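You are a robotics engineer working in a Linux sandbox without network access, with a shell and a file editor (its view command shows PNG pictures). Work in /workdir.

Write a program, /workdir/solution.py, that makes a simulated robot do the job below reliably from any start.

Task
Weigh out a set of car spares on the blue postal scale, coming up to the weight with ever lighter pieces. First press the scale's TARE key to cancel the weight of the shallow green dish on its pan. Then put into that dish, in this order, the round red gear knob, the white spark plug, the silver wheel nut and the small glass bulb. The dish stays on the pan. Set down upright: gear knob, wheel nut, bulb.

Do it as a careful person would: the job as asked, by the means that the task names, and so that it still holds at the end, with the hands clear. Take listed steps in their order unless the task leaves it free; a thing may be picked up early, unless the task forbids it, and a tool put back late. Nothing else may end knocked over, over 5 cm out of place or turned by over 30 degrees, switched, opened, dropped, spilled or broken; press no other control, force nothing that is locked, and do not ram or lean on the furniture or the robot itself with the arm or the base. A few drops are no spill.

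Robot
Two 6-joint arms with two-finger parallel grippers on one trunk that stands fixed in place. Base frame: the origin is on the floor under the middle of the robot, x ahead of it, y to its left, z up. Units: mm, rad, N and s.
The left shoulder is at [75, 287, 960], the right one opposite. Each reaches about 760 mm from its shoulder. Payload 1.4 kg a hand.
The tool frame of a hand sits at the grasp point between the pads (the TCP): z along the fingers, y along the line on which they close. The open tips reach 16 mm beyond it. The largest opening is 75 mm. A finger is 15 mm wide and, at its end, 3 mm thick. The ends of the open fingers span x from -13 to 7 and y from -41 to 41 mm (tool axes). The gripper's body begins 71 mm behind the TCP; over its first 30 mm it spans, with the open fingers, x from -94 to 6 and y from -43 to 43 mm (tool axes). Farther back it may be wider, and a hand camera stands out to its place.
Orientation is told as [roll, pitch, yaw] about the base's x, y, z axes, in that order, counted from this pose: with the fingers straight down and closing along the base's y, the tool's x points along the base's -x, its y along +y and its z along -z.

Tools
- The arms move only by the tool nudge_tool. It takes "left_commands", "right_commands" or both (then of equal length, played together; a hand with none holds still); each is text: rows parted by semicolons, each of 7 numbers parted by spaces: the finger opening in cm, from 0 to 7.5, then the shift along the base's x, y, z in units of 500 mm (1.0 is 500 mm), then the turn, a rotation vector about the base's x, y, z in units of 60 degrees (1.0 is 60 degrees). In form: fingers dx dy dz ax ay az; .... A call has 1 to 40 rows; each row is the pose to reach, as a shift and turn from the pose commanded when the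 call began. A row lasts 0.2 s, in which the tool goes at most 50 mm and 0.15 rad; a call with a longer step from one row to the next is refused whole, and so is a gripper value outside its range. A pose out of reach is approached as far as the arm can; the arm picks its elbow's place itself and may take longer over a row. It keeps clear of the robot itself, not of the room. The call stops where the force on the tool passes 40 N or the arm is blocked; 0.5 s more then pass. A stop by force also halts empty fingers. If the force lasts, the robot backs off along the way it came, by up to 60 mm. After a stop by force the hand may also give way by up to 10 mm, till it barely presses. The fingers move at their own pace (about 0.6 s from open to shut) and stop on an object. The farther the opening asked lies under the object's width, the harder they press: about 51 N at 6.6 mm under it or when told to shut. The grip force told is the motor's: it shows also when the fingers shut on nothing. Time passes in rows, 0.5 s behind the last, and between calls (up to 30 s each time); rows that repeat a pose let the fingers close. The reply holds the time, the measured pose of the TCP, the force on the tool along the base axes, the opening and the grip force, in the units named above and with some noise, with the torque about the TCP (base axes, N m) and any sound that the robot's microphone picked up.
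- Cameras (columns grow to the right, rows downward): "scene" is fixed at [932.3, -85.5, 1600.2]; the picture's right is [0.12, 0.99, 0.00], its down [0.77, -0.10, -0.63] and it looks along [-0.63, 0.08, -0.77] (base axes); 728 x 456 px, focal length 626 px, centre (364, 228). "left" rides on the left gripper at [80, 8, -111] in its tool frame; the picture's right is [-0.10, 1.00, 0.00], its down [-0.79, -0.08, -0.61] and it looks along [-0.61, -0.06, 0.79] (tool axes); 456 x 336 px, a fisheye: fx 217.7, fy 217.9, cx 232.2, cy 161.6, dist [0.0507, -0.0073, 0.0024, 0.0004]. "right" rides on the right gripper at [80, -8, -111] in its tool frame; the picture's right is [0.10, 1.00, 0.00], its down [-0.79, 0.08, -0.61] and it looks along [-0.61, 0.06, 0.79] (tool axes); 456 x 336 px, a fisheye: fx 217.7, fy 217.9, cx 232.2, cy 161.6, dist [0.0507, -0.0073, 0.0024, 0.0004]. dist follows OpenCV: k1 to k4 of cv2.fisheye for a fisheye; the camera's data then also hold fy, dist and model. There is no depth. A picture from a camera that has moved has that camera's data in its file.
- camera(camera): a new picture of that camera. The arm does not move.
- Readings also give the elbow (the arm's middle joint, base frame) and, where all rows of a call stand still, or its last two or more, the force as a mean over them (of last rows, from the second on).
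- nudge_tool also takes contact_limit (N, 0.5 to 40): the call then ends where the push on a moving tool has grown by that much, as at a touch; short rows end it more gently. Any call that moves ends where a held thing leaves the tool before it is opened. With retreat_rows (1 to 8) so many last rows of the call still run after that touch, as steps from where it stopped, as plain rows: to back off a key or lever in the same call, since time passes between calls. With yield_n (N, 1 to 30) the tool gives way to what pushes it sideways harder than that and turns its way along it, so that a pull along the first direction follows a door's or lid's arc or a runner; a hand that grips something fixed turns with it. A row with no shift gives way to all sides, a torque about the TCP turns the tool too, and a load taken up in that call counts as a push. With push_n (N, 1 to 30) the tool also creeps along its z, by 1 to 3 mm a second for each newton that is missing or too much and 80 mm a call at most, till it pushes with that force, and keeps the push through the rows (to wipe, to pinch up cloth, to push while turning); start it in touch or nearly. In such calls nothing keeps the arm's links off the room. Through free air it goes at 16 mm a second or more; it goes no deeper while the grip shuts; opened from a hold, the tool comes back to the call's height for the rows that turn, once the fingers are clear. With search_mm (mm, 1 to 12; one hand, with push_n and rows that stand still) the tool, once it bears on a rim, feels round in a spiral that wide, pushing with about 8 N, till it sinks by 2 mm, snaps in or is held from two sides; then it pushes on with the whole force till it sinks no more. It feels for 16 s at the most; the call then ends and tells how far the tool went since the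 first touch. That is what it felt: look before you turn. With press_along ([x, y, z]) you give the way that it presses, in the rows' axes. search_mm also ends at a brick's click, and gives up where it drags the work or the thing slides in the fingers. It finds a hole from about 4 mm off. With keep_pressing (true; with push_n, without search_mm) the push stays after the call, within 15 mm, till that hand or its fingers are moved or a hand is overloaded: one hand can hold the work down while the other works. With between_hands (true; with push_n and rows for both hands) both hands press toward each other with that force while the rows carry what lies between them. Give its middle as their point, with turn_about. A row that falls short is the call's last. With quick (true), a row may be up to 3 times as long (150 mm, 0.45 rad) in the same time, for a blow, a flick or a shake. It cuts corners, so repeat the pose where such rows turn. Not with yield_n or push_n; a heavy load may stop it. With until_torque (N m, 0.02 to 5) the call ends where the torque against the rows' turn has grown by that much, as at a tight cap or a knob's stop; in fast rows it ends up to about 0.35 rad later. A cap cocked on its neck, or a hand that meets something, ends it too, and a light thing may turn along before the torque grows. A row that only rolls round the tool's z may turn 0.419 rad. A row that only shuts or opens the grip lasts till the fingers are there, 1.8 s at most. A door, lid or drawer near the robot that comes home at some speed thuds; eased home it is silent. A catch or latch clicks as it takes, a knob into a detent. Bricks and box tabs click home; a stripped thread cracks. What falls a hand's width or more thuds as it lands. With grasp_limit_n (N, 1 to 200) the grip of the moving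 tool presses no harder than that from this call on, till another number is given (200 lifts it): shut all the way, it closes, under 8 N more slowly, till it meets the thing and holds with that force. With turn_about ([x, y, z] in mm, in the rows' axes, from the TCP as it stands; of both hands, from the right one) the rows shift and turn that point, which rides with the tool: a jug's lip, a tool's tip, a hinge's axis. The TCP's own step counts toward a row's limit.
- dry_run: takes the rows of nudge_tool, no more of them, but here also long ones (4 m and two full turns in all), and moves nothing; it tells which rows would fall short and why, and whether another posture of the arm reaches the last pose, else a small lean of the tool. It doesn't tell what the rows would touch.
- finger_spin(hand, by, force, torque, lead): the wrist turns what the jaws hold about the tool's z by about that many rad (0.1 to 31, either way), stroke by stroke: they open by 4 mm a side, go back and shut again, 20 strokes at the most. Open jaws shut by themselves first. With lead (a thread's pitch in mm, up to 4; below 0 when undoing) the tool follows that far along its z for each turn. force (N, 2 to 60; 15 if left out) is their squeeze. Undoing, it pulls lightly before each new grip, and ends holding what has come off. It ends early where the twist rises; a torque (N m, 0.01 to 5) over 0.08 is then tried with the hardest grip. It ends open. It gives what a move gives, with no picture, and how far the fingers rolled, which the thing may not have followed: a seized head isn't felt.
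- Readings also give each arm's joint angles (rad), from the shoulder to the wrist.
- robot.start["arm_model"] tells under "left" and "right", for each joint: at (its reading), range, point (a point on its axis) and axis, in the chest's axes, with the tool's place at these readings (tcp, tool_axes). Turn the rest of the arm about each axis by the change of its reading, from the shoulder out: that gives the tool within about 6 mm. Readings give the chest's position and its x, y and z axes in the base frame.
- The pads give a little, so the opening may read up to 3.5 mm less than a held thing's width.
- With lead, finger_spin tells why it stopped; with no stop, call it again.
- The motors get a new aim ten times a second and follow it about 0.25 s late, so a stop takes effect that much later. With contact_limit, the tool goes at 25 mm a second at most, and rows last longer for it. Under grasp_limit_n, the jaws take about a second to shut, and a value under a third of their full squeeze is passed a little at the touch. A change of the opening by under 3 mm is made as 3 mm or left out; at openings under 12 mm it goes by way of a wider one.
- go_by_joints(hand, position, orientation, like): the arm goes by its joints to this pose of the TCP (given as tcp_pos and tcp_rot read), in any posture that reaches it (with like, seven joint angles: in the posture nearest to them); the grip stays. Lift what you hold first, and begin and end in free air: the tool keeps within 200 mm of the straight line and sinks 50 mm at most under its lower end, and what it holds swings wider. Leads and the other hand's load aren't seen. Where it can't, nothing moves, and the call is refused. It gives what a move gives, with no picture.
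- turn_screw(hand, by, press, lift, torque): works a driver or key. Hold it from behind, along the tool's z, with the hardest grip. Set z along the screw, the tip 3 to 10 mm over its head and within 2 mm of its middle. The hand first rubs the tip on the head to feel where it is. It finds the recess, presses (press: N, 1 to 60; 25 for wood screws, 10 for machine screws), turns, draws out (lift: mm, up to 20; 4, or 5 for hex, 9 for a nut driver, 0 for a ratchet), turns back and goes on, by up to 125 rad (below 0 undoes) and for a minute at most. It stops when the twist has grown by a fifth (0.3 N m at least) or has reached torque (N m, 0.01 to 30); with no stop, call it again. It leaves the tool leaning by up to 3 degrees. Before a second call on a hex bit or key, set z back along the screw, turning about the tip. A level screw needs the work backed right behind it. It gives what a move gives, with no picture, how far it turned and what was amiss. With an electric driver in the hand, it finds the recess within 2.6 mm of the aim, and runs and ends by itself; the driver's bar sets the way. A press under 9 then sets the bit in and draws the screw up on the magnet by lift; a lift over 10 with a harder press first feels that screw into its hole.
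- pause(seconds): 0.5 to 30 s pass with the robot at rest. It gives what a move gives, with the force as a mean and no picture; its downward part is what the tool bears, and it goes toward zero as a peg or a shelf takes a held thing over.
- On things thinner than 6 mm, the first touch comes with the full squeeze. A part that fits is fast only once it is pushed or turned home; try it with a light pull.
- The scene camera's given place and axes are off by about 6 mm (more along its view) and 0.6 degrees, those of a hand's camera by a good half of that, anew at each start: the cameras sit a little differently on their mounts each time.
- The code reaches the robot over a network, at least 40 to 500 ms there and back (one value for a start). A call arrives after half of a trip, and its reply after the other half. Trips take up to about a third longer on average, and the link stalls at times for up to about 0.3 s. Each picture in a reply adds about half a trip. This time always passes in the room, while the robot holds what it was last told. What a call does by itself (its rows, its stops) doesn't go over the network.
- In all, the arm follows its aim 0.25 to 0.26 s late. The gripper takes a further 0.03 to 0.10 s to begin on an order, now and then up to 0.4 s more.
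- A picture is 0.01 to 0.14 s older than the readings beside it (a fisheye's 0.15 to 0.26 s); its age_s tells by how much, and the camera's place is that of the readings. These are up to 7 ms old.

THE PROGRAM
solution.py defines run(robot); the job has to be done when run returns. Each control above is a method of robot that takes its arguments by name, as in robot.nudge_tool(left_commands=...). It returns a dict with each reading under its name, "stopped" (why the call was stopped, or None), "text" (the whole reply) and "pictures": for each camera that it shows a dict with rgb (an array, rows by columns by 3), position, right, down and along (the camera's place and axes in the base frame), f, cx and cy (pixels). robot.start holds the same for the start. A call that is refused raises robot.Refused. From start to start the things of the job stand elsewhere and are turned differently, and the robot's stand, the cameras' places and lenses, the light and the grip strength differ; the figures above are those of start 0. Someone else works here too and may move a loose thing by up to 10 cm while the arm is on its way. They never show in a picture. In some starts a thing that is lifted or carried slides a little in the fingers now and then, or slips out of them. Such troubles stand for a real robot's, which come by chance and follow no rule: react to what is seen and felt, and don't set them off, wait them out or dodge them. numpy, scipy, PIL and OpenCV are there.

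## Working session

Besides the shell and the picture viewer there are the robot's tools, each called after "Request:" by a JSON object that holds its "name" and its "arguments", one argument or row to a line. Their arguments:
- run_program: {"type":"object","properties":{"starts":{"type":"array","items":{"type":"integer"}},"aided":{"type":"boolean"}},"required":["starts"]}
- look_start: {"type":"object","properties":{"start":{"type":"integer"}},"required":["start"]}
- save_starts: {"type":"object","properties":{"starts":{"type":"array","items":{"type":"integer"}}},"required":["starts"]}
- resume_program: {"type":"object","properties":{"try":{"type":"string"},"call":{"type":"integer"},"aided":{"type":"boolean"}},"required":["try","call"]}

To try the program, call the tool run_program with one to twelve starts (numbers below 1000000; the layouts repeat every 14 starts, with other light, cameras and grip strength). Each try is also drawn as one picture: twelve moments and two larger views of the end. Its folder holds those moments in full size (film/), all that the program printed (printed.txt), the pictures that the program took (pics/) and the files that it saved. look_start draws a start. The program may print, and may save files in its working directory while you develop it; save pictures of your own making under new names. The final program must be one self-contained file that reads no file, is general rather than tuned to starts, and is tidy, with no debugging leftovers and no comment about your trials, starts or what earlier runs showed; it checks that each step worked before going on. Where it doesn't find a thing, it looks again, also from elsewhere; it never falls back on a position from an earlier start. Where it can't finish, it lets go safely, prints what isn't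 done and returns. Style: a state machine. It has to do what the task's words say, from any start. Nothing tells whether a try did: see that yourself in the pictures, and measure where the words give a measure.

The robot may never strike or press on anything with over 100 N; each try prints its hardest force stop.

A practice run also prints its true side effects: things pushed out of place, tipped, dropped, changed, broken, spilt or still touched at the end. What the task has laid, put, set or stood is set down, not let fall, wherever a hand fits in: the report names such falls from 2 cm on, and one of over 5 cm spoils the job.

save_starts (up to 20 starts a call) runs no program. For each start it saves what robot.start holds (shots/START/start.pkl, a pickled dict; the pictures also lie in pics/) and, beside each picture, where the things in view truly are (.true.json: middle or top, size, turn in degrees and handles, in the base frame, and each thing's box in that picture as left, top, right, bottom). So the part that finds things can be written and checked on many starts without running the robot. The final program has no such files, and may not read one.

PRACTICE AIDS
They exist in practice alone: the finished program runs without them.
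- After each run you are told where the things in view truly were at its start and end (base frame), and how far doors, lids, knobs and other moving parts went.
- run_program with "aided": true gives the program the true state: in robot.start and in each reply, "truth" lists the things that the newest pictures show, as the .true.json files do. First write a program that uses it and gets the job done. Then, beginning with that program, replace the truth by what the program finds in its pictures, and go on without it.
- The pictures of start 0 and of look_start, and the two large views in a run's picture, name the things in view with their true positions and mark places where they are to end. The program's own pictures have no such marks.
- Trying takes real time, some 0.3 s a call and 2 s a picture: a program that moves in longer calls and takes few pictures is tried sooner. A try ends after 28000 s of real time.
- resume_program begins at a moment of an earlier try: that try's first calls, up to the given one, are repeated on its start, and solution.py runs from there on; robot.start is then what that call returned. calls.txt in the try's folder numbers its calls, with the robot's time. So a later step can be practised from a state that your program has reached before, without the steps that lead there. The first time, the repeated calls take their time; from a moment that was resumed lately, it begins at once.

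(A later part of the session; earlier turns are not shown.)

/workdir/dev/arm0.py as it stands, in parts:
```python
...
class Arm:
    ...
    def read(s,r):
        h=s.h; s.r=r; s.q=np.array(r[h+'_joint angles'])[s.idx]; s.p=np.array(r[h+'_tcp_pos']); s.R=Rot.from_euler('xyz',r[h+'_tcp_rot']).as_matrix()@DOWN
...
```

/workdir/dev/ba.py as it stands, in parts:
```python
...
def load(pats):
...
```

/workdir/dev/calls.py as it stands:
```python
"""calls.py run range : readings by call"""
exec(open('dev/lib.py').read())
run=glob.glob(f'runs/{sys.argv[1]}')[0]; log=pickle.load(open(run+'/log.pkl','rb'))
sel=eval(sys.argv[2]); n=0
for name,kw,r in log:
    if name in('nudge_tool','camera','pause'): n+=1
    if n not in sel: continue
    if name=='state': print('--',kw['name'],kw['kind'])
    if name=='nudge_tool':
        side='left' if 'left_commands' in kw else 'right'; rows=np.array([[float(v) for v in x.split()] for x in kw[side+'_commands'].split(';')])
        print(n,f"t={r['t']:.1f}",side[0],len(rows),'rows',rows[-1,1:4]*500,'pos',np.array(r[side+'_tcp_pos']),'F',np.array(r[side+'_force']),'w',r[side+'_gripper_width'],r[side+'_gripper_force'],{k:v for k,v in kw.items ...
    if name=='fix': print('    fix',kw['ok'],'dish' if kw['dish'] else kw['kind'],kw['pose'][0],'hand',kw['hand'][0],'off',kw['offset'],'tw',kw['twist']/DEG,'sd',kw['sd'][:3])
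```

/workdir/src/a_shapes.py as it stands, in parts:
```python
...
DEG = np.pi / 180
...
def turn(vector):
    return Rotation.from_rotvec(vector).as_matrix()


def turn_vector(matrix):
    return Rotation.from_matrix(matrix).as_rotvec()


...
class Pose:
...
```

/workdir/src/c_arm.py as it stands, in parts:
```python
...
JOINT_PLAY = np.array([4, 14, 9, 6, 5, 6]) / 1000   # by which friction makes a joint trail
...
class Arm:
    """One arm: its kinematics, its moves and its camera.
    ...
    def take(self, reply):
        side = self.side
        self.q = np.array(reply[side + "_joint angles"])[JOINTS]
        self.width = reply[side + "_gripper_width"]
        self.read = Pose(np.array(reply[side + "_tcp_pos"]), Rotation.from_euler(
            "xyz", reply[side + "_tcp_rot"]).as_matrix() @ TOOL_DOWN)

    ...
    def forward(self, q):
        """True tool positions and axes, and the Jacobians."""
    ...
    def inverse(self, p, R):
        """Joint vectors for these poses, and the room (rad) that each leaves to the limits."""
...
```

View /workdir/pics/m.png

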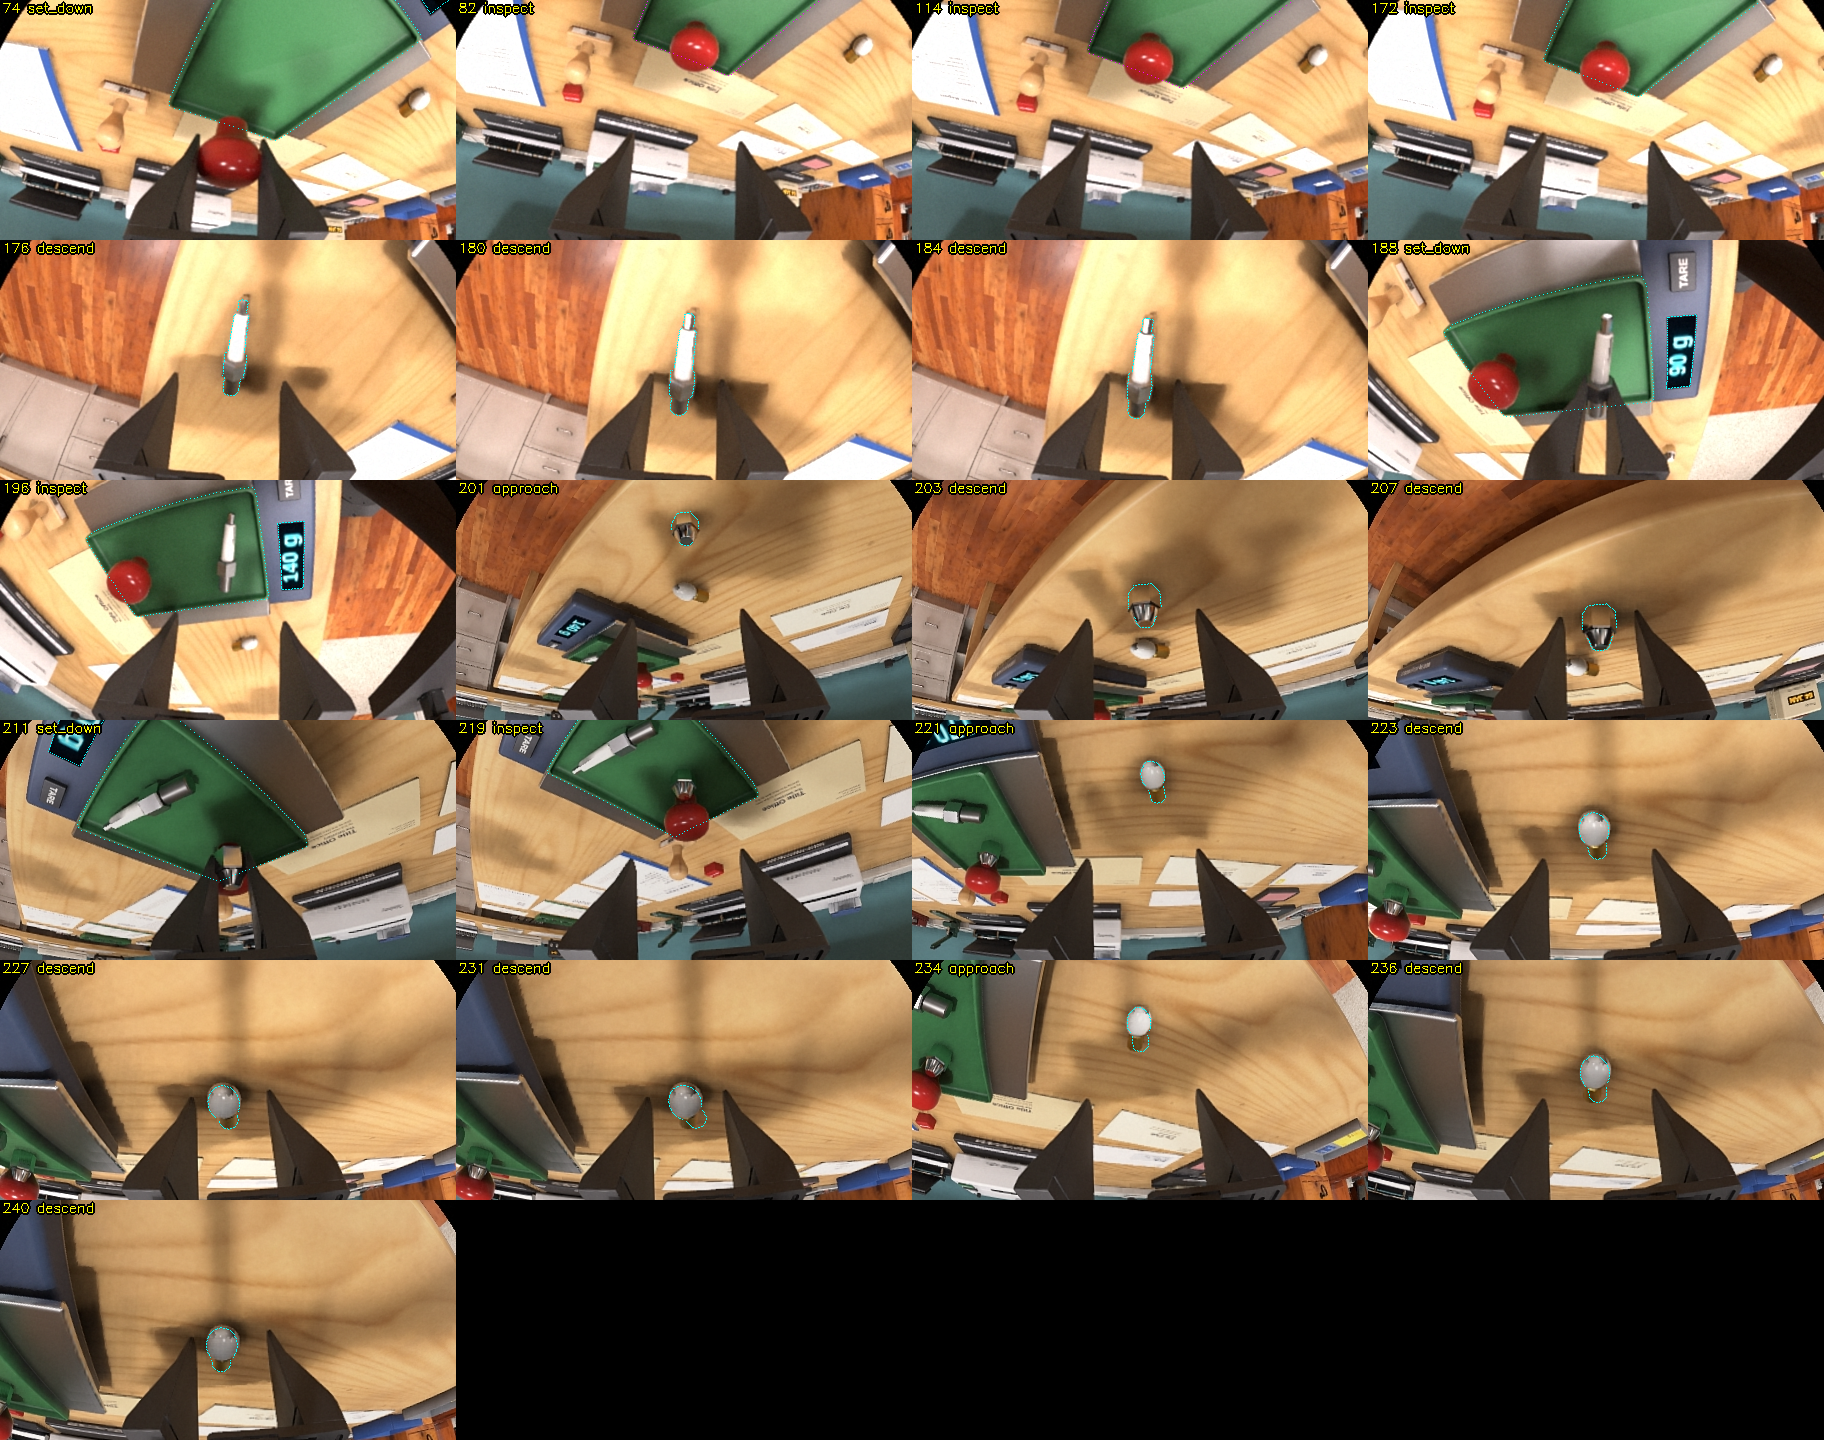

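```bash
cd /workdir && python3 dev/calls.py 011_start1 'list(range(66,81))+list(range(173,196))+list(range(200,218))' | cut -c1-150
```

```text
    fix True gear knob [ 519.8 -203.2  810. ] hand [ 512.7 -204.2  891.7] off [ 3.2  3.2 -2.1] tw [-0.7 -0.9  0.4] sd [2.4 2.2 1.3]
-- descend gear knob
67 t=140.4 r 4 rows [  1.3  -0.2 -52.2] pos [ 511.7 -207.4  842.7] F [-0.1  1.   2.2] w 75.0 0.1  
    fix True gear knob [ 519.7 -203.2  810. ] hand [ 515.9 -204.1  841.1] off [ 4.2  3.3 -1.6] tw [-0.7 -0.9  0.5] sd [2.4 2.2 0.8]
69 t=142.4 r 5 rows [ -1.6  -0.5 -33.2] pos [ 510.4 -208.4  808.1] F [-2.8  0.6  1.9] w 75.0 0.1  
    fix True gear knob [ 519.7 -203.2  810. ] hand [ 515.8 -204.7  806.6] off [ 5.4  3.7 -1.5] tw [-0.7 -1.1  0.4] sd [2.3 2.2 0.4]
-- close gear knob
71 t=145.6 r 3 rows [0. 0. 0.] pos [ 510.1 -208.3  807.4] F [-1.4 -0.1  1.1] w 43.1 16.6 {'grasp_limit_n': 20} 
-- carry gear knob
72 t=147.3 r 5 rows [ 5.9  1.3 34. ] pos [ 508.3 -209.2  823.9] F [ 0.2  0.8 -4.1] w 43.1 17.1  
73 t=151.2 r 16 rows [ 64.2 173.3  51.4] pos [576.8 -37.2 887.7] F [-12.7  -6.5  -2.6] w 42.8 16.4  
-- set_down gear knob
    fix True dish [541.9 -24.3 819. ] hand [580.5 -39.6 886.1] off [ 3.7 -2.4 -1.6] tw [-1.   0.6  0.4] sd [1.4 0.8 1. ]
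75 t=153.0 r 4 rows [  4.1   7.4 -17. ] pos [577.6 -33.2 853.6] F [ 6.8  2.4 -1.5] w 42.8 15.9  
76 t=154.5 r 4 rows [  0.3   3.6 -10.6] pos [580.6 -28.8 852.1] F [ 4.6  1.4 -0.3] w 42.8 15.9  
77 t=155.6 r 2 rows [ 2.4 -1.8  2.5] pos [581.4 -28.9 851.8] F [ 6.9  3.4 -0.2] w 42.8 16.5  
78 t=157.1 r 3 rows [0. 0. 0.] pos [582.9 -28.3 852.5] F [7.7 3.4 0.5] w 57.0 0.1  
79 t=158.8 r 5 rows [ 1.8  0.6 30.1] pos [586.9 -26.4 883.3] F [7.3 3.5 1.1] w 57.0 0.1  
80 t=160.3 r 4 rows [-8.7 -5.  69.2] pos [580.1 -30.7 958.8] F [-0.7 -0.6 -0.5] w 57.0 0.0  
-- inspect gear knob
173 t=326.6 r 16 rows [-134.3 -209.8  -60.5] pos [ 440.2 -240.9  886.5] F [ 3.3  1.4 -1.3] w 74.7 0.0  
    fix True spark plug [ 443.3 -246.3  789. ] hand [ 440.2 -230.5  892.1] off [ 0.  10.4  5.6] tw [-0.7 -0.1  0.3] sd [3.8 3.4 3.2]
-- descend spark plug
175 t=328.8 r 6 rows [ -2.2 -13.1 -80.1] pos [ 440.  -255.9  814.9] F [0.4 0.9 2.1] w 74.7 0.1  
    fix True spark plug [ 443.3 -246.3  789. ] hand [ 440.6 -245.7  819.4] off [ 0.6 10.2  4.5] tw [-1.3 -1.2  0.4] sd [3.  3.  1.5]
177 t=330.5 r 3 rows [  5.2   2.  -13.2] pos [ 441.3 -253.   798.7] F [-0.2 -0.4 -0.3] w 54.9 0.0  
178 t=332.2 r 5 rows [ -5.8   0.8 -16.8] pos [ 444.5 -252.2  796.1] F [ 1.4  0.9 10.3] w 46.5 0.0  
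179 t=333.3 r 2 rows [ 6.6  1.4 15.8] pos [ 444.1 -252.3  797.3] F [ 0.1 -0.3 -0.2] w 46.8 0.0  
    fix True spark plug [ 443.4 -246.3  789. ] hand [ 446.6 -245.9  798.3] off [2.5 6.4 1. ] tw [-2.1 -2.9  0.1] sd [2.9 3.  0.7]
181 t=334.9 r 3 rows [-0.   3.3 12.9] pos [ 441.5 -250.   802.8] F [-0.6 -0.2 -1.4] w 46.8 0.1  
182 t=337.0 r 7 rows [ -9.5  -1.4 -26. ] pos [ 442.6 -250.1  796.5] F [-0.9  0.   7.6] w 46.8 0.1  
183 t=338.1 r 2 rows [ 7.1  0.6 12.8] pos [ 441.6 -249.8  797.4] F [-3.8 -0.8  1. ] w 46.8 0.0  
    fix True spark plug [ 443.4 -246.3  789. ] hand [ 444.5 -244.1  797.5] off [2.9 5.7 0.1] tw [-2.5 -3.5  0. ] sd [2.9 3.  0.6]
-- close spark plug
185 t=341.9 r 3 rows [0. 0. 0.] pos [ 443.1 -249.9  797.2] F [-2.8 -0.3  0.6] w 14.6 19.9 {'grasp_limit_n': 20} 
-- carry spark plug
186 t=343.4 r 4 rows [ 3.8 -1.5 26.7] pos [ 442.1 -250.9  813.8] F [ 0.4  1.3 -3.2] w 14.6 20.4  
187 t=350.0 r 29 rows [ 46.5 227.4  50. ] pos [494.2 -27.1 873.1] F [-5.3 -4.7 -1.2] w 14.6 20.1  
-- set_down spark plug
    fix True dish [541.8 -24.2 819. ] hand [498.5 -33.1 874.3] off [ 4.3 -6.   1.2] tw [-1.   0.   0.5] sd [0.6 0.7 0.4]
189 t=351.7 r 4 rows [ -2.3  14.5 -24.4] pos [490.9 -14.8 841.3] F [10.4  5.9  1.1] w 14.6 20.2  
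190 t=353.2 r 4 rows [  2.   -0.6 -12.5] pos [491.2 -14.5 840.2] F [ 0.6 -0.5  1.8] w 14.6 20.1  
191 t=354.3 r 2 rows [-1.5 -1.7  6.1] pos [490.1 -14.7 840.5] F [-5.2 -3.4 -1.2] w 14.6 20.3  
192 t=356.6 r 3 rows [0. 0. 0.] pos [491.1 -15.9 840.5] F [-0.2  0.3  0.5] w 29.4 0.0  
193 t=357.9 r 3 rows [-0.8 -0.1 14.8] pos [490.6 -14.3 858.2] F [-4.9 -4.4 -1.3] w 29.4 0.0  
194 t=359.4 r 4 rows [-8.7 -5.7 73.6] pos [482.1 -19.9 922. ] F [5.7 2.9 1. ] w 29.4 0.0  
-- inspect spark plug
195 t=362.1 r 3 rows [0. 0. 0.] pos [482.5 -20.8 921.4] F [-2.7 -1.3 -0.3] w 75.0 0.1  
200 t=376.6 l 15 rows [-19.2 157.6 -61.3] pos [419.9 199.7 877.3] F [ 3.6 -1.1  0. ] w 75.0 0.2  
    fix True wheel nut [416.4 205.9 789. ] hand [417.8 201.3 886.5] off [-2.1  1.6  9.2] tw [-0.1 -1.2 -6.4] sd [3.9 3.4 5. ]
-- descend wheel nut
202 t=379.6 l 5 rows [ -8.8   6.3 -74.6] pos [413.1 206.5 809.1] F [-1.5 -1.3  1.7] w 75.0 0.1  
    fix True wheel nut [416.1 206.1 789. ] hand [410.9 206.9 814.3] off [-2.2  0.4  5.2] tw [-0.2 -1.5 -6.3] sd [4.2 3.5 2.7]
204 t=382.3 l 4 rows [ -1.4  -0.9 -13. ] pos [409.4 207.4 794.2] F [-1.9  1.3  1.1] w 49.9 0.1  
205 t=383.8 l 4 rows [ 7.3 -1.1 -8.4] pos [409.8 208.2 793.4] F [-7.5  1.5 11.1] w 49.9 0.1  
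206 t=385.0 l 2 rows [-7.   2.9  8.9] pos [409.8 208.6 793.7] F [1.6 0.  1.5] w 49.9 0.1  
    fix True wheel nut [415.8 206.3 789. ] hand [412.  206.8 797.3] off [ 2.2 -1.8  3.6] tw [-0.1 -1.4 -6.3] sd [3.  2.8 0.7]
-- close wheel nut
208 t=390.2 l 3 rows [0. 0. 0.] pos [409.7 208.1 793.7] F [0.1 0.1 1.3] w 21.1 13.5 {'grasp_limit_n': 15} 
-- carry wheel nut
209 t=391.7 l 4 rows [ 3.1 -3.1 26.2] pos [408.7 207.5 812. ] F [-0.3  1.2 -3.7] w 21.1 13.6  
210 t=395.4 l 15 rows [ 131.6 -206.8   47.9] pos [544.2  -0.4 870.6] F [-7.4  4.2 -1.3] w 20.8 13.3  
-- set_down wheel nut
    fix True dish [541.8 -24.3 819. ] hand [541.1   7.2 873.7] off [-3.1  7.6  3.1] tw [ 0.1 -1.6 -6.2] sd [0.7 0.6 0.4]
212 t=397.5 l 5 rows [  7.8 -10.7 -28.3] pos [550.4  -9.3 840.7] F [-6.1  3.4 -0.7] w 20.8 14.0  
213 t=399.4 l 6 rows [ -3.8   2.5 -20.6] pos [556.2 -13.  835.7] F [ 4.8 -2.8  5.1] w 20.8 12.4  
214 t=400.4 l 2 rows [ 8.2 -4.1 18.5] pos [556.7 -13.2 836.1] F [-1.9  1.8  0.9] w 20.8 13.4  
215 t=401.9 l 3 rows [0. 0. 0.] pos [556.5 -13.3 836.5] F [ 3.8 -1.7  0.7] w 33.8 0.1  
216 t=403.6 l 5 rows [ 1.5 -1.  30.6] pos [556.6 -12.6 855.1] F [ 1.2  0.3 -2.1] w 33.8 0.0  
217 t=404.8 l 3 rows [-10.9   5.1  64.4] pos [548.2  -7.5 921. ] F [-0.4  1.2 -1.7] w 33.8 0.1  
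-- inspect wheel nut
```

```bash
cd /workdir && cat > dev/lead.py <<'E'
exec(open('dev/lib.py').read())
class Fake:
    def __init__(s,st): s.start=st
def series(run,side):
    log=pickle.load(open(glob.glob(f'runs/{run}')[0]+'/log.pkl','rb'))
    arm=Arm(Fake(log[0][2]),side); cmd=arm.read; n=0; out=[]; seg=0
    for name,kw,r in log:
        if name in('nudge_tool','camera','pause'): n+=1
        if name!='nudge_tool' or side+'_commands' not in kw: continue
        rows=np.array([[float(v) for v in x.split()] for x in kw[side+'_commands'].split(';')])
        q0=arm.q; arm.take(r)
        cmd=Pose(cmd.p+rows[-1,1:4]*500,turn(rows[-1,4:]*60*DEG)@cmd.R)
        if 'push_n' in kw or r['stopped'] or 'out of reach' in r['text']: cmd=arm.read; seg+=1
        J=arm.forward(arm.q[None])[2][0]
        lead=np.linalg.solve(J,np.r_[cmd.p-arm.read.p,turn_vector(cmd.R@arm.read.R.T)])
        tau=J.T@np.r_[np.array(r.get(side+'_mean force',r[side+'_force']))/1000,r[side+'_moment']]
        tau1=J.T@np.r_[np.array(r[side+'_force'])/1000,r[side+'_moment']]
        out.append((n,seg,lead*1000,tau,tau1,(arm.q-q0)*1000,arm.q,len(rows)))
    return out
if __name__=='__main__':
    o=series(sys.argv[1],sys.argv[2]); sel=eval(sys.argv[3])
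    for n,seg,l,t,t1,dq,q,k in o:
        if n in sel: print(n,seg,k,'lead',l.round().astype(int),'tau',(t1*10).round().astype(int),'dq',dq.round().astype(int))
    L=np.array([x[2] for x in o if x[1]==o[-1][1]]);T=np.array([x[4] for x in o if x[1]==o[-1][1]]);TM=np.array([x[3] for x in o if x[1]==o[-1][1]])
    for j in range(6):
        a,b=np.polyfit(L[:,j],T[:,j],1); a2,b2=np.polyfit(L[:,j],TM[:,j],1); print(j,'K',round(-a*1000,1),'resid mrad',round(np.std(T[:,j]-a*L[:,j]-b)/abs(a),2),round(np.std(TM[:,j]-a2*L[:,j]-b2)/abs(a2),2),'zero',round(-b/a,1))
E
python3 dev/lead.py 011_start1 right 'list(range(64,81))+list(range(173,196))'; python3 dev/lead.py 011_start1 left 'range(200,218)'
```

```text
65 1 15 lead [  1 -16 -37  48  10   3] tau [ 3 -6 -1  2 -1  1] dq [-313  270  107 -889  -26 -570]
67 1 4 lead [  1 -26 -18  40   9  -1] tau [ 4 -9 -6 -1 -1  1] dq [  -5   75  103 -183  -21  -37]
69 1 5 lead [  3 -34 -12  42  12   1] tau [ 5 -4  5  5 -2  1] dq [  -3   60   57 -117   -7  -14]
71 1 3 lead [  2 -36 -12  42  11   7] tau [ 1 -3  2  3 -1  0] dq [ 0  1  0  0 -2 -7]
72 1 5 lead [  4 -63 -34  54  12   7] tau [ 4 17 10  2 -1  0] dq [  0 -33 -24  66  -2  -2]
73 1 16 lead [   5   43 -162  105   12    8] tau [ 0 24 36 34  0  0] dq [  282   505 -1161   648    73   121]
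75 1 4 lead [  8 -30 -78  54  16  13] tau [ -5   1 -11 -15   1  -1] dq [   7  -25  187 -178    6    3]
76 1 4 lead [  6 -23 -59  46   6   8] tau [ -5  -3 -10 -10   1  -1] dq [  4 -14  42 -59   0   4]
77 1 2 lead [  5 -19 -77  61  15   7] tau [ -1  -6 -17 -16   0   0] dq [ 0 -2  5 -7  0  0]
78 1 3 lead [  5 -19 -77  67  14   7] tau [ -3 -11 -22 -19   1   0] dq [ 0  0  0 -7  0  0]
79 1 5 lead [   5   -6 -101   85   16    9] tau [ -1 -12 -21 -19   0   0] dq [  0  -8 -96  82   0   0]
80 1 4 lead [   6  104 -299  186   16    8] tau [-1  2  2  2  0  0] dq [  -2  -18 -260  242    1    0]
173 1 16 lead [  2 -16 -74  94  17  19] tau [ 3  2 -8 -9 -1  2] dq [-321 -534 1049    2  242 1332]
175 1 6 lead [  2 -11 -53  86   2   7] tau [ 3 -8 -6 -1 -1  1] dq [ -38   94  161 -264   -5  -61]
177 1 3 lead [  2 -19 -53  80  11  10] tau [-1  1  1  0  0  0] dq [-11  51  -9 -26 -38  -9]
178 1 5 lead [  9  -1 -19  54  21  22] tau [  3 -44 -31  -7  -3   1] dq [  2   5   4 -21   1   2]
179 1 2 lead [  5 -24 -48  83   7  13] tau [-1  1  1  0  1  0] dq [ 0 -4 -2  6 -1  0]
181 1 3 lead [  6 -38 -56  92   7  17] tau [ 0  6  6  2  0 -1] dq [ -2   0 -25  47 -18   7]
182 1 7 lead [  9   0 -30  72  13  13] tau [  0 -27 -14   1  -1   0] dq [  2  11  13 -30   2  -9]
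183 1 2 lead [  5 -23 -47  80   7  10] tau [-1  3 13 10  1 -2] dq [ 0 -2 -2  7  0  0]
185 1 3 lead [  6 -26 -43  81   8  11] tau [ 0  2  9  7  0 -1] dq [ 0  2 -4 -2  0  0]
186 1 4 lead [  4 -45 -55  89   9  13] tau [ 5 11  5 -2 -1  1] dq [ -3 -30 -22  60  -2   0]
187 1 29 lead [   8   38 -150  105    2    6] tau [-6 11 17 16  2  2] dq [  471   503 -1144   509  -323 -2023]
189 1 4 lead [  8 -23 -60  53  -3  13] tau [ -3 -19 -31 -28   2  -5] dq [   5  -39  198 -185  -57    2]
190 1 4 lead [  5 -17 -27  14  -3   7] tau [-3 -8 -4  1  1  0] dq [  4 -17  40 -33  10   7]
191 1 2 lead [  4  -9 -65  55   0   5] tau [ 1 13 19 15  0  2] dq [ 0 -2  0  4  0  0]
192 1 3 lead [  7 -11 -63  54   0   6] tau [ 2 -3 -2 -1 -1  0] dq [-4  0  0  0  0  0]
193 1 3 lead [   5   17 -105   82    2    7] tau [-5 13 18 16  1  1] dq [  4   2 -72  69   0   0]
194 1 4 lead [   5   55 -220  141    2    5] tau [ -4  -7 -14 -16   1  -2] dq [   0  -24 -209  224    0    0]
195 1 3 lead [   7   55 -221  141    0    5] tau [ 2  3  6  7 -1  1] dq [-2  1  0  0  0  0]
0 K 47.1 resid mrad 5.89 5.15 zero 5.2
1 K -2.7 resid mrad 361.85 390.66 zero 44.2
2 K 1.9 resid mrad 699.41 779.15 zero -238.0
3 K -1.8 resid mrad 683.49 900.16 zero 215.0
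4 K -0.4 resid mrad 293.51 297.58 zero 53.4
5 K 4.6 resid mrad 17.1 17.07 zero 6.7
200 0 15 lead [ -4 -18  16 -13  -5  -4] tau [  0  -2 -12  -8   0   0] dq [-338 -590 1202 -919 -124 -346]
202 0 5 lead [-3  6  9 -6 -8 -7] tau [ 5 -4  1  2 -2  2] dq [ -16  133  149 -267  -12  -27]
204 0 4 lead [ 7  7 -1 -3 10 10] tau [-2  0  7  5  1 -1] dq [ 35  32  34 -78 141 270]
205 0 4 lead [  2  41  -1 -58  -1   6] tau [  1 -26   3   9   2   0] dq [ 5  7 -5  2 19  9]
206 0 2 lead [  3   0   6 -10   3   3] tau [ -2  -8 -10  -5   2   0] dq [-2 -4  0  1  0  0]
208 0 3 lead [  1   0   6 -10   2   4] tau [-1 -4 -3 -1  1  0] dq [2 0 0 0 4 0]
209 0 4 lead [  4 -16  -7   4   0   2] tau [-4 13 12  4  1 -1] dq [  4 -54 -19  75  -2   2]
210 0 15 lead [ 2 11 -8  1 -2  1] tau [ 2 14 23 20 -1  0] dq [  287   696 -1421   714    -5    -4]
212 0 5 lead [ 5 10 -9 -9  7  9] tau [ 3 13 20 17 -1  0] dq [  7  81 -36 -42   5  12]
213 0 6 lead [ 4 19 20  6  4  5] tau [ -1 -35 -30 -16   0  -1] dq [  2  -4  40 -69   4   4]
214 0 2 lead [ 2 -4  7 -6  1  3] tau [-3 -1  4  6  1 -1] dq [ 0  0 -2  0  0  0]
215 0 3 lead [ 2  0  0 -1  1  3] tau [ -3  -9 -12 -10   1  -1] dq [ 0  0  0 -2  0  0]
216 0 5 lead [  3 -32  22 -17   5   6] tau [-5 11  5 -1  1 -1] dq [ -2   2 -80  87   0   0]
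217 0 3 lead [  3 -19   0   3  -4   4] tau [-4 10  7  4  2 -1] dq [   0  -58 -150  192   -2    0]
0 K 49.0 resid mrad 5.69 6.11 zero 1.2
1 K 48.9 resid mrad 20.29 20.29 zero -2.4
2 K 47.7 resid mrad 22.97 22.9 zero -5.2
3 K -4.8 resid mrad 179.4 171.6 zero 2.2
4 K -5.1 resid mrad 23.59 26.41 zero -1.3
5 K 9.7 resid mrad 8.08 8.04 zero 2.1
```

```bash
cd /workdir && cat > dev/lead2.py <<'E'
exec(open('dev/lib.py').read())
class Fake:
    def __init__(s,st): s.start=st
run,side,sel=sys.argv[1],sys.argv[2],eval(sys.argv[3])
log=pickle.load(open(glob.glob(f'runs/{run}')[0]+'/log.pkl','rb'))
arm=Arm(Fake(log[0][2]),side); cmd=arm.read; n=0; out=[]
for name,kw,r in log:
    if name in('nudge_tool','camera','pause'): n+=1
    if name=='state': st=kw['name']
    if name!='nudge_tool' or side+'_commands' not in kw: continue
    rows=np.array([[float(v) for v in x.split()] for x in kw[side+'_commands'].split(';')])
    q0=arm.q; p0=arm.read.p; arm.take(r)
    cmd=Pose(cmd.p+rows[-1,1:4]*500,turn(rows[-1,4:]*60*DEG)@cmd.R)
    if 'push_n' in kw or r['stopped'] or 'out of reach' in r['text']: out=[]
    J=arm.forward(arm.q[None])[2][0]
    out.append((n,st,cmd,arm.read,arm.q,arm.q-q0,rows[-1,1:4]*500,arm.read.p-p0,np.array(r[side+'_force'])))
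def leads(x):
    p=np.array([o[2].p+x[:3]-o[3].p for o in out]); R=np.array([turn(x[3:]/200)@o[2].R@o[3].R.T for o in out]); q=np.array([o[4] for o in out])
    p0,R0,_=arm.forward(q); return (arm.inverse(p0+p,R@R0)[0]-q)*1000
from scipy.optimize import least_squares
dq=np.array([o[5] for o in out])
x=least_squares(lambda x:((leads(x)-np.sign(dq)*JOINT_PLAY*1000)*(np.abs(dq)>.02)).ravel(),[0,0,-20. if side=='right' else 0,0,0,0],loss='soft_l1',f_scale=4,diff_step=None,x_scale=1,method='trf',jac=lambda x:np.stack([((leads(x+e)-leads(x))*(np.abs(dq)>.02)).ravel() for e in np.eye(6)],1)).x
print(x); L=leads(x)
for o,l in zip(out,L):
    if o[0] in sel: print(o[0],o[1][:5],'lead',l.round().astype(int),'dq',(o[5]*1000).round().astype(int),'xyz',(o[2].p+x[:3]-o[3].p).round().astype(int),'cmd dz %.0f got %.0f'%(o[6][2],o[7][2]),'Fz',o[8][2],'q3 %.2f'%o[4][2])
for j in range(6):
    for s in(1,-1): m=s*dq[:,j]>.02; print(j,s,np.percentile(L[m,j],[10,50,90]),end=' | ')
    print()
E
python3 dev/lead2.py 011_start1 right 'list(range(64,81))+list(range(173,196))'; python3 dev/lead2.py 011_start1 left 'range(276,290)'
```

```text
[ -1.3  -0.1 -16.   -0.1   0.9   0.2]
65 appro lead [ -5   8  14 -12  -4  -6] dq [-313  270  107 -889  -26 -570] xyz [-1 -2 -7] cmd dz -120 got -109 Fz 1.5 q3 1.62
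67 desce lead [ -5  11  15 -15  -4 -10] dq [  -5   75  103 -183  -21  -37] xyz [-2 -2 -8] cmd dz -52 got -51 Fz 2.2 q3 1.72
69 desce lead [ -3  10  10 -10  -1  -8] dq [  -3   60   57 -117   -7  -14] xyz [-3 -2 -7] cmd dz -33 got -35 Fz 1.9 q3 1.78
71 close lead [ -4   9  10 -10  -2  -2] dq [ 0  1  0  0 -2 -7] xyz [-2 -2 -6] cmd dz 0 got -1 Fz 1.1 q3 1.78
72 carry lead [ -2 -22  -7   0  -1  -2] dq [  0 -33 -24  66  -2  -2] xyz [ 5  0 12] cmd dz 34 got 16 Fz -4.1 q3 1.76
73 carry lead [  1  12 -19   5  -2   2] dq [  282   505 -1161   648    73   121] xyz [ 1  1 -1] cmd dz 51 got 64 Fz -2.6 q3 0.59
75 set_d lead [  4 -24  -4 -12   2   7] dq [   7  -25  187 -178    6    3] xyz [ 4  5 16] cmd dz -17 got -34 Fz -1.5 q3 0.78
76 set_d lead [  2 -16  10 -18  -8   3] dq [  4 -14  42 -59   0   4] xyz [2 4 7] cmd dz -11 got -2 Fz -0.3 q3 0.82
77 set_d lead [  1 -11 -10  -2   0   2] dq [ 0 -2  5 -7  0  0] xyz [ 3  2 10] cmd dz 2 got -0 Fz -0.2 q3 0.83
78 set_d lead [  1 -11 -10   5  -1   1] dq [ 0  0  0 -7  0  0] xyz [2 2 9] cmd dz 0 got 1 Fz 0.5 q3 0.83
79 set_d lead [  1 -14  -3   8   1   3] dq [  0  -8 -96  82   0   0] xyz [0 0 9] cmd dz 30 got 31 Fz 1.1 q3 0.73
80 set_d lead [ 2 -6  1  9  1  3] dq [  -2  -18 -260  242    1    0] xyz [-2  0  2] cmd dz 69 got 76 Fz -0.5 q3 0.47
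173 appro lead [-5 -9  5  2  6  5] dq [-321 -534 1049    2  242 1332] xyz [-1 -3  2] cmd dz -60 got -54 Fz -1.3 q3 1.59
175 desce lead [ -6  18  -1   0 -10  -7] dq [ -38   94  161 -264   -5  -61] xyz [-3 -1 -6] cmd dz -80 got -72 Fz 2.1 q3 1.76
177 desce lead [-6 13 -7 -4 -1 -4] dq [-11  51  -9 -26 -38  -9] xyz [ 1 -2 -3] cmd dz -13 got -16 Fz -0.3 q3 1.75
178 desce lead [  1  34  25 -30   8   9] dq [  2   5   4 -21   1   2] xyz [ -8  -2 -18] cmd dz -17 got -3 Fz 10.3 q3 1.75
179 desce lead [-3  9 -1 -2 -5  0] dq [ 0 -4 -2  6 -1  0] xyz [-1  0 -3] cmd dz 16 got 1 Fz -0.2 q3 1.75
181 desce lead [-1 -7 -7  8 -5  3] dq [ -2   0 -25  47 -18   7] xyz [2 1 4] cmd dz 13 got 6 Fz -1.4 q3 1.72
182 desce lead [  1  34  15 -11   1  -1] dq [  2  11  13 -30   2  -9] xyz [ -9  -1 -15] cmd dz -26 got -6 Fz 7.6 q3 1.74
183 desce lead [-3 10  0 -4 -5 -3] dq [ 0 -2 -2  7  0  0] xyz [-1  0 -3] cmd dz 13 got 1 Fz 1.0 q3 1.74
185 close lead [-2  7  4 -2 -4 -2] dq [ 0  2 -4 -2  0  0] xyz [-2  0 -3] cmd dz 0 got -0 Fz 0.6 q3 1.73
186 carry lead [ -4 -16  -3   4  -3  -1] dq [ -3 -30 -22  60  -2   0] xyz [ 3 -1  7] cmd dz 27 got 17 Fz -3.2 q3 1.71
187 carry lead [  7  14 -18  14  -2   1] dq [  471   503 -1144   509  -323 -2023] xyz [-3  3 -2] cmd dz 50 got 59 Fz -1.2 q3 0.56
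189 set_d lead [  7 -12   4  -5  -7   7] dq [   5  -39  198 -185  -57    2] xyz [-2  5  5] cmd dz -24 got -32 Fz 1.1 q3 0.76
190 set_d lead [  4  -3  31 -41  -7   1] dq [  4 -17  40 -33  10   7] xyz [ 0  4 -6] cmd dz -12 got -1 Fz 1.8 q3 0.80
191 set_d lead [ 3  4 -5  0 -4 -1] dq [ 0 -2  0  4  0  0] xyz [-1  3 -1] cmd dz 6 got 0 Fz -1.2 q3 0.80
192 set_d lead [ 6  3 -3 -2 -4  0] dq [-4  0  0  0  0  0] xyz [-2  4 -1] cmd dz 0 got 0 Fz 0.5 q3 0.80
193 set_d lead [  4  21 -26  18  -3   1] dq [  4   2 -72  69   0   0] xyz [-2  2 -4] cmd dz 15 got 18 Fz -1.3 q3 0.73
194 set_d lead [  5  -7 -12  12  -2  -1] dq [   0  -24 -209  224    0    0] xyz [-2  2  6] cmd dz 74 got 64 Fz 1.0 q3 0.52
195 inspe lead [  6  -7 -14  13  -4  -1] dq [-2  1  0  0  0  0] xyz [-2  3  7] cmd dz 0 got -1 Fz -0.3 q3 0.52
0 1 [1.6 3.9 5.1] | 0 -1 [-8.3 -5.7 -3.8] | 
1 1 [ 1.5 11.5 18. ] | 1 -1 [-21.2 -12.1  -6.4] | 
2 1 [-9.5  8.9 15.1] | 2 -1 [-18.8  -6.9  13.1] | 
3 1 [ 0.1  7.3 16. ] | 3 -1 [-15.1  -8.    4.2] | 
4 1 [0.2 2.1 5.6] | 4 -1 [-5.7 -3.6 -1.4] | 
5 1 [-0.3  5.2  7.6] | 5 -1 [-7.8 -5.6 -0.6] | 
[-0.9 -0.4 -1.2  0.1  0.7 -0.6]
276 desce lead [  2  27  12 -21  -9  -5] dq [  6  16   7 -18  -2  -3] xyz [ -5   0 -14] cmd dz -16 got -7 Fz 5.2 q3 1.63
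277 desce lead [ 0  4  3 -9 -3 -3] dq [ 0 -2 -1  2  4  5] xyz [ 0 -1 -2] cmd dz 13 got 1 Fz 1.3 q3 1.63
279 close lead [ 2  4  4 -1 -3 -1] dq [ 0  0  0 -9  1  0] xyz [-2  0 -2] cmd dz 0 got 0 Fz 0.4 q3 1.63
280 carry lead [  4 -12  -9   8  -2   0] dq [ -2 -31 -25  63   0  -2] xyz [ 2 -3  7] cmd dz 28 got 18 Fz -1.7 q3 1.60
281 carry lead [ 7 17 -9  4 -3 -6] dq [  274   495 -1153   536  -286  -724] xyz [-3 -3 -7] cmd dz 47 got 61 Fz -0.9 q3 0.45
283 set_d lead [ -3 -15  14 -15 -12  -3] dq [  -7 -104  333 -277  -38   -9] xyz [ 2 -1  5] cmd dz -17 got -30 Fz -0.7 q3 0.78
284 set_d lead [ -3  28  19 -18  -9   5] dq [ -2 -13  49 -65  -4   5] xyz [ -3   3 -20] cmd dz -30 got -4 Fz 3.8 q3 0.83
285 set_d lead [ -1   6 -11   7  -6   0] dq [  2  -8  19 -21   0   0] xyz [ 0 -1  0] cmd dz 21 got 1 Fz 0.7 q3 0.85
286 set_d lead [ -2   7 -14   9  -7  -1] dq [2 0 0 0 0 0] xyz [1 0 0] cmd dz 0 got -0 Fz -0.2 q3 0.85
287 set_d lead [ -4  -7 -22  10  -6   1] dq [ -4  -4 -72  80  -1   0] xyz [ 3 -1 11] cmd dz 30 got 20 Fz -2.6 q3 0.78
288 set_d lead [ -4  24 -72  38  -5   1] dq [ -2 -82 -97 175   0  -1] xyz [ 4 -1  8] cmd dz 60 got 63 Fz -1.9 q3 0.68
289 inspe lead [ -3  18 -35  14  -3   1] dq [  0   5 -35  23  -2   1] xyz [ 3 -1  1] cmd dz 0 got 7 Fz -1.8 q3 0.65
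0 1 [2.1 5.8 8.8] | 0 -1 [-5.4 -2.5 -0.1] | 
1 1 [ 9.1 12.3 16. ] | 1 -1 [-17.9 -12.2  -4.7] | 
2 1 [ 0.4  7.6 17.1] | 2 -1 [-20.4  -8.4   0. ] | 
3 1 [-2.4  4.7 13.1] | 3 -1 [-15.7  -5.7   3.6] | 
4 1 [1.7 4.  8.1] | 4 -1 [-9.2 -5.3 -2. ] | 
5 1 [1.3 6.3 9.6] | 5 -1 [-9.6 -6.2 -5.3] | 
```

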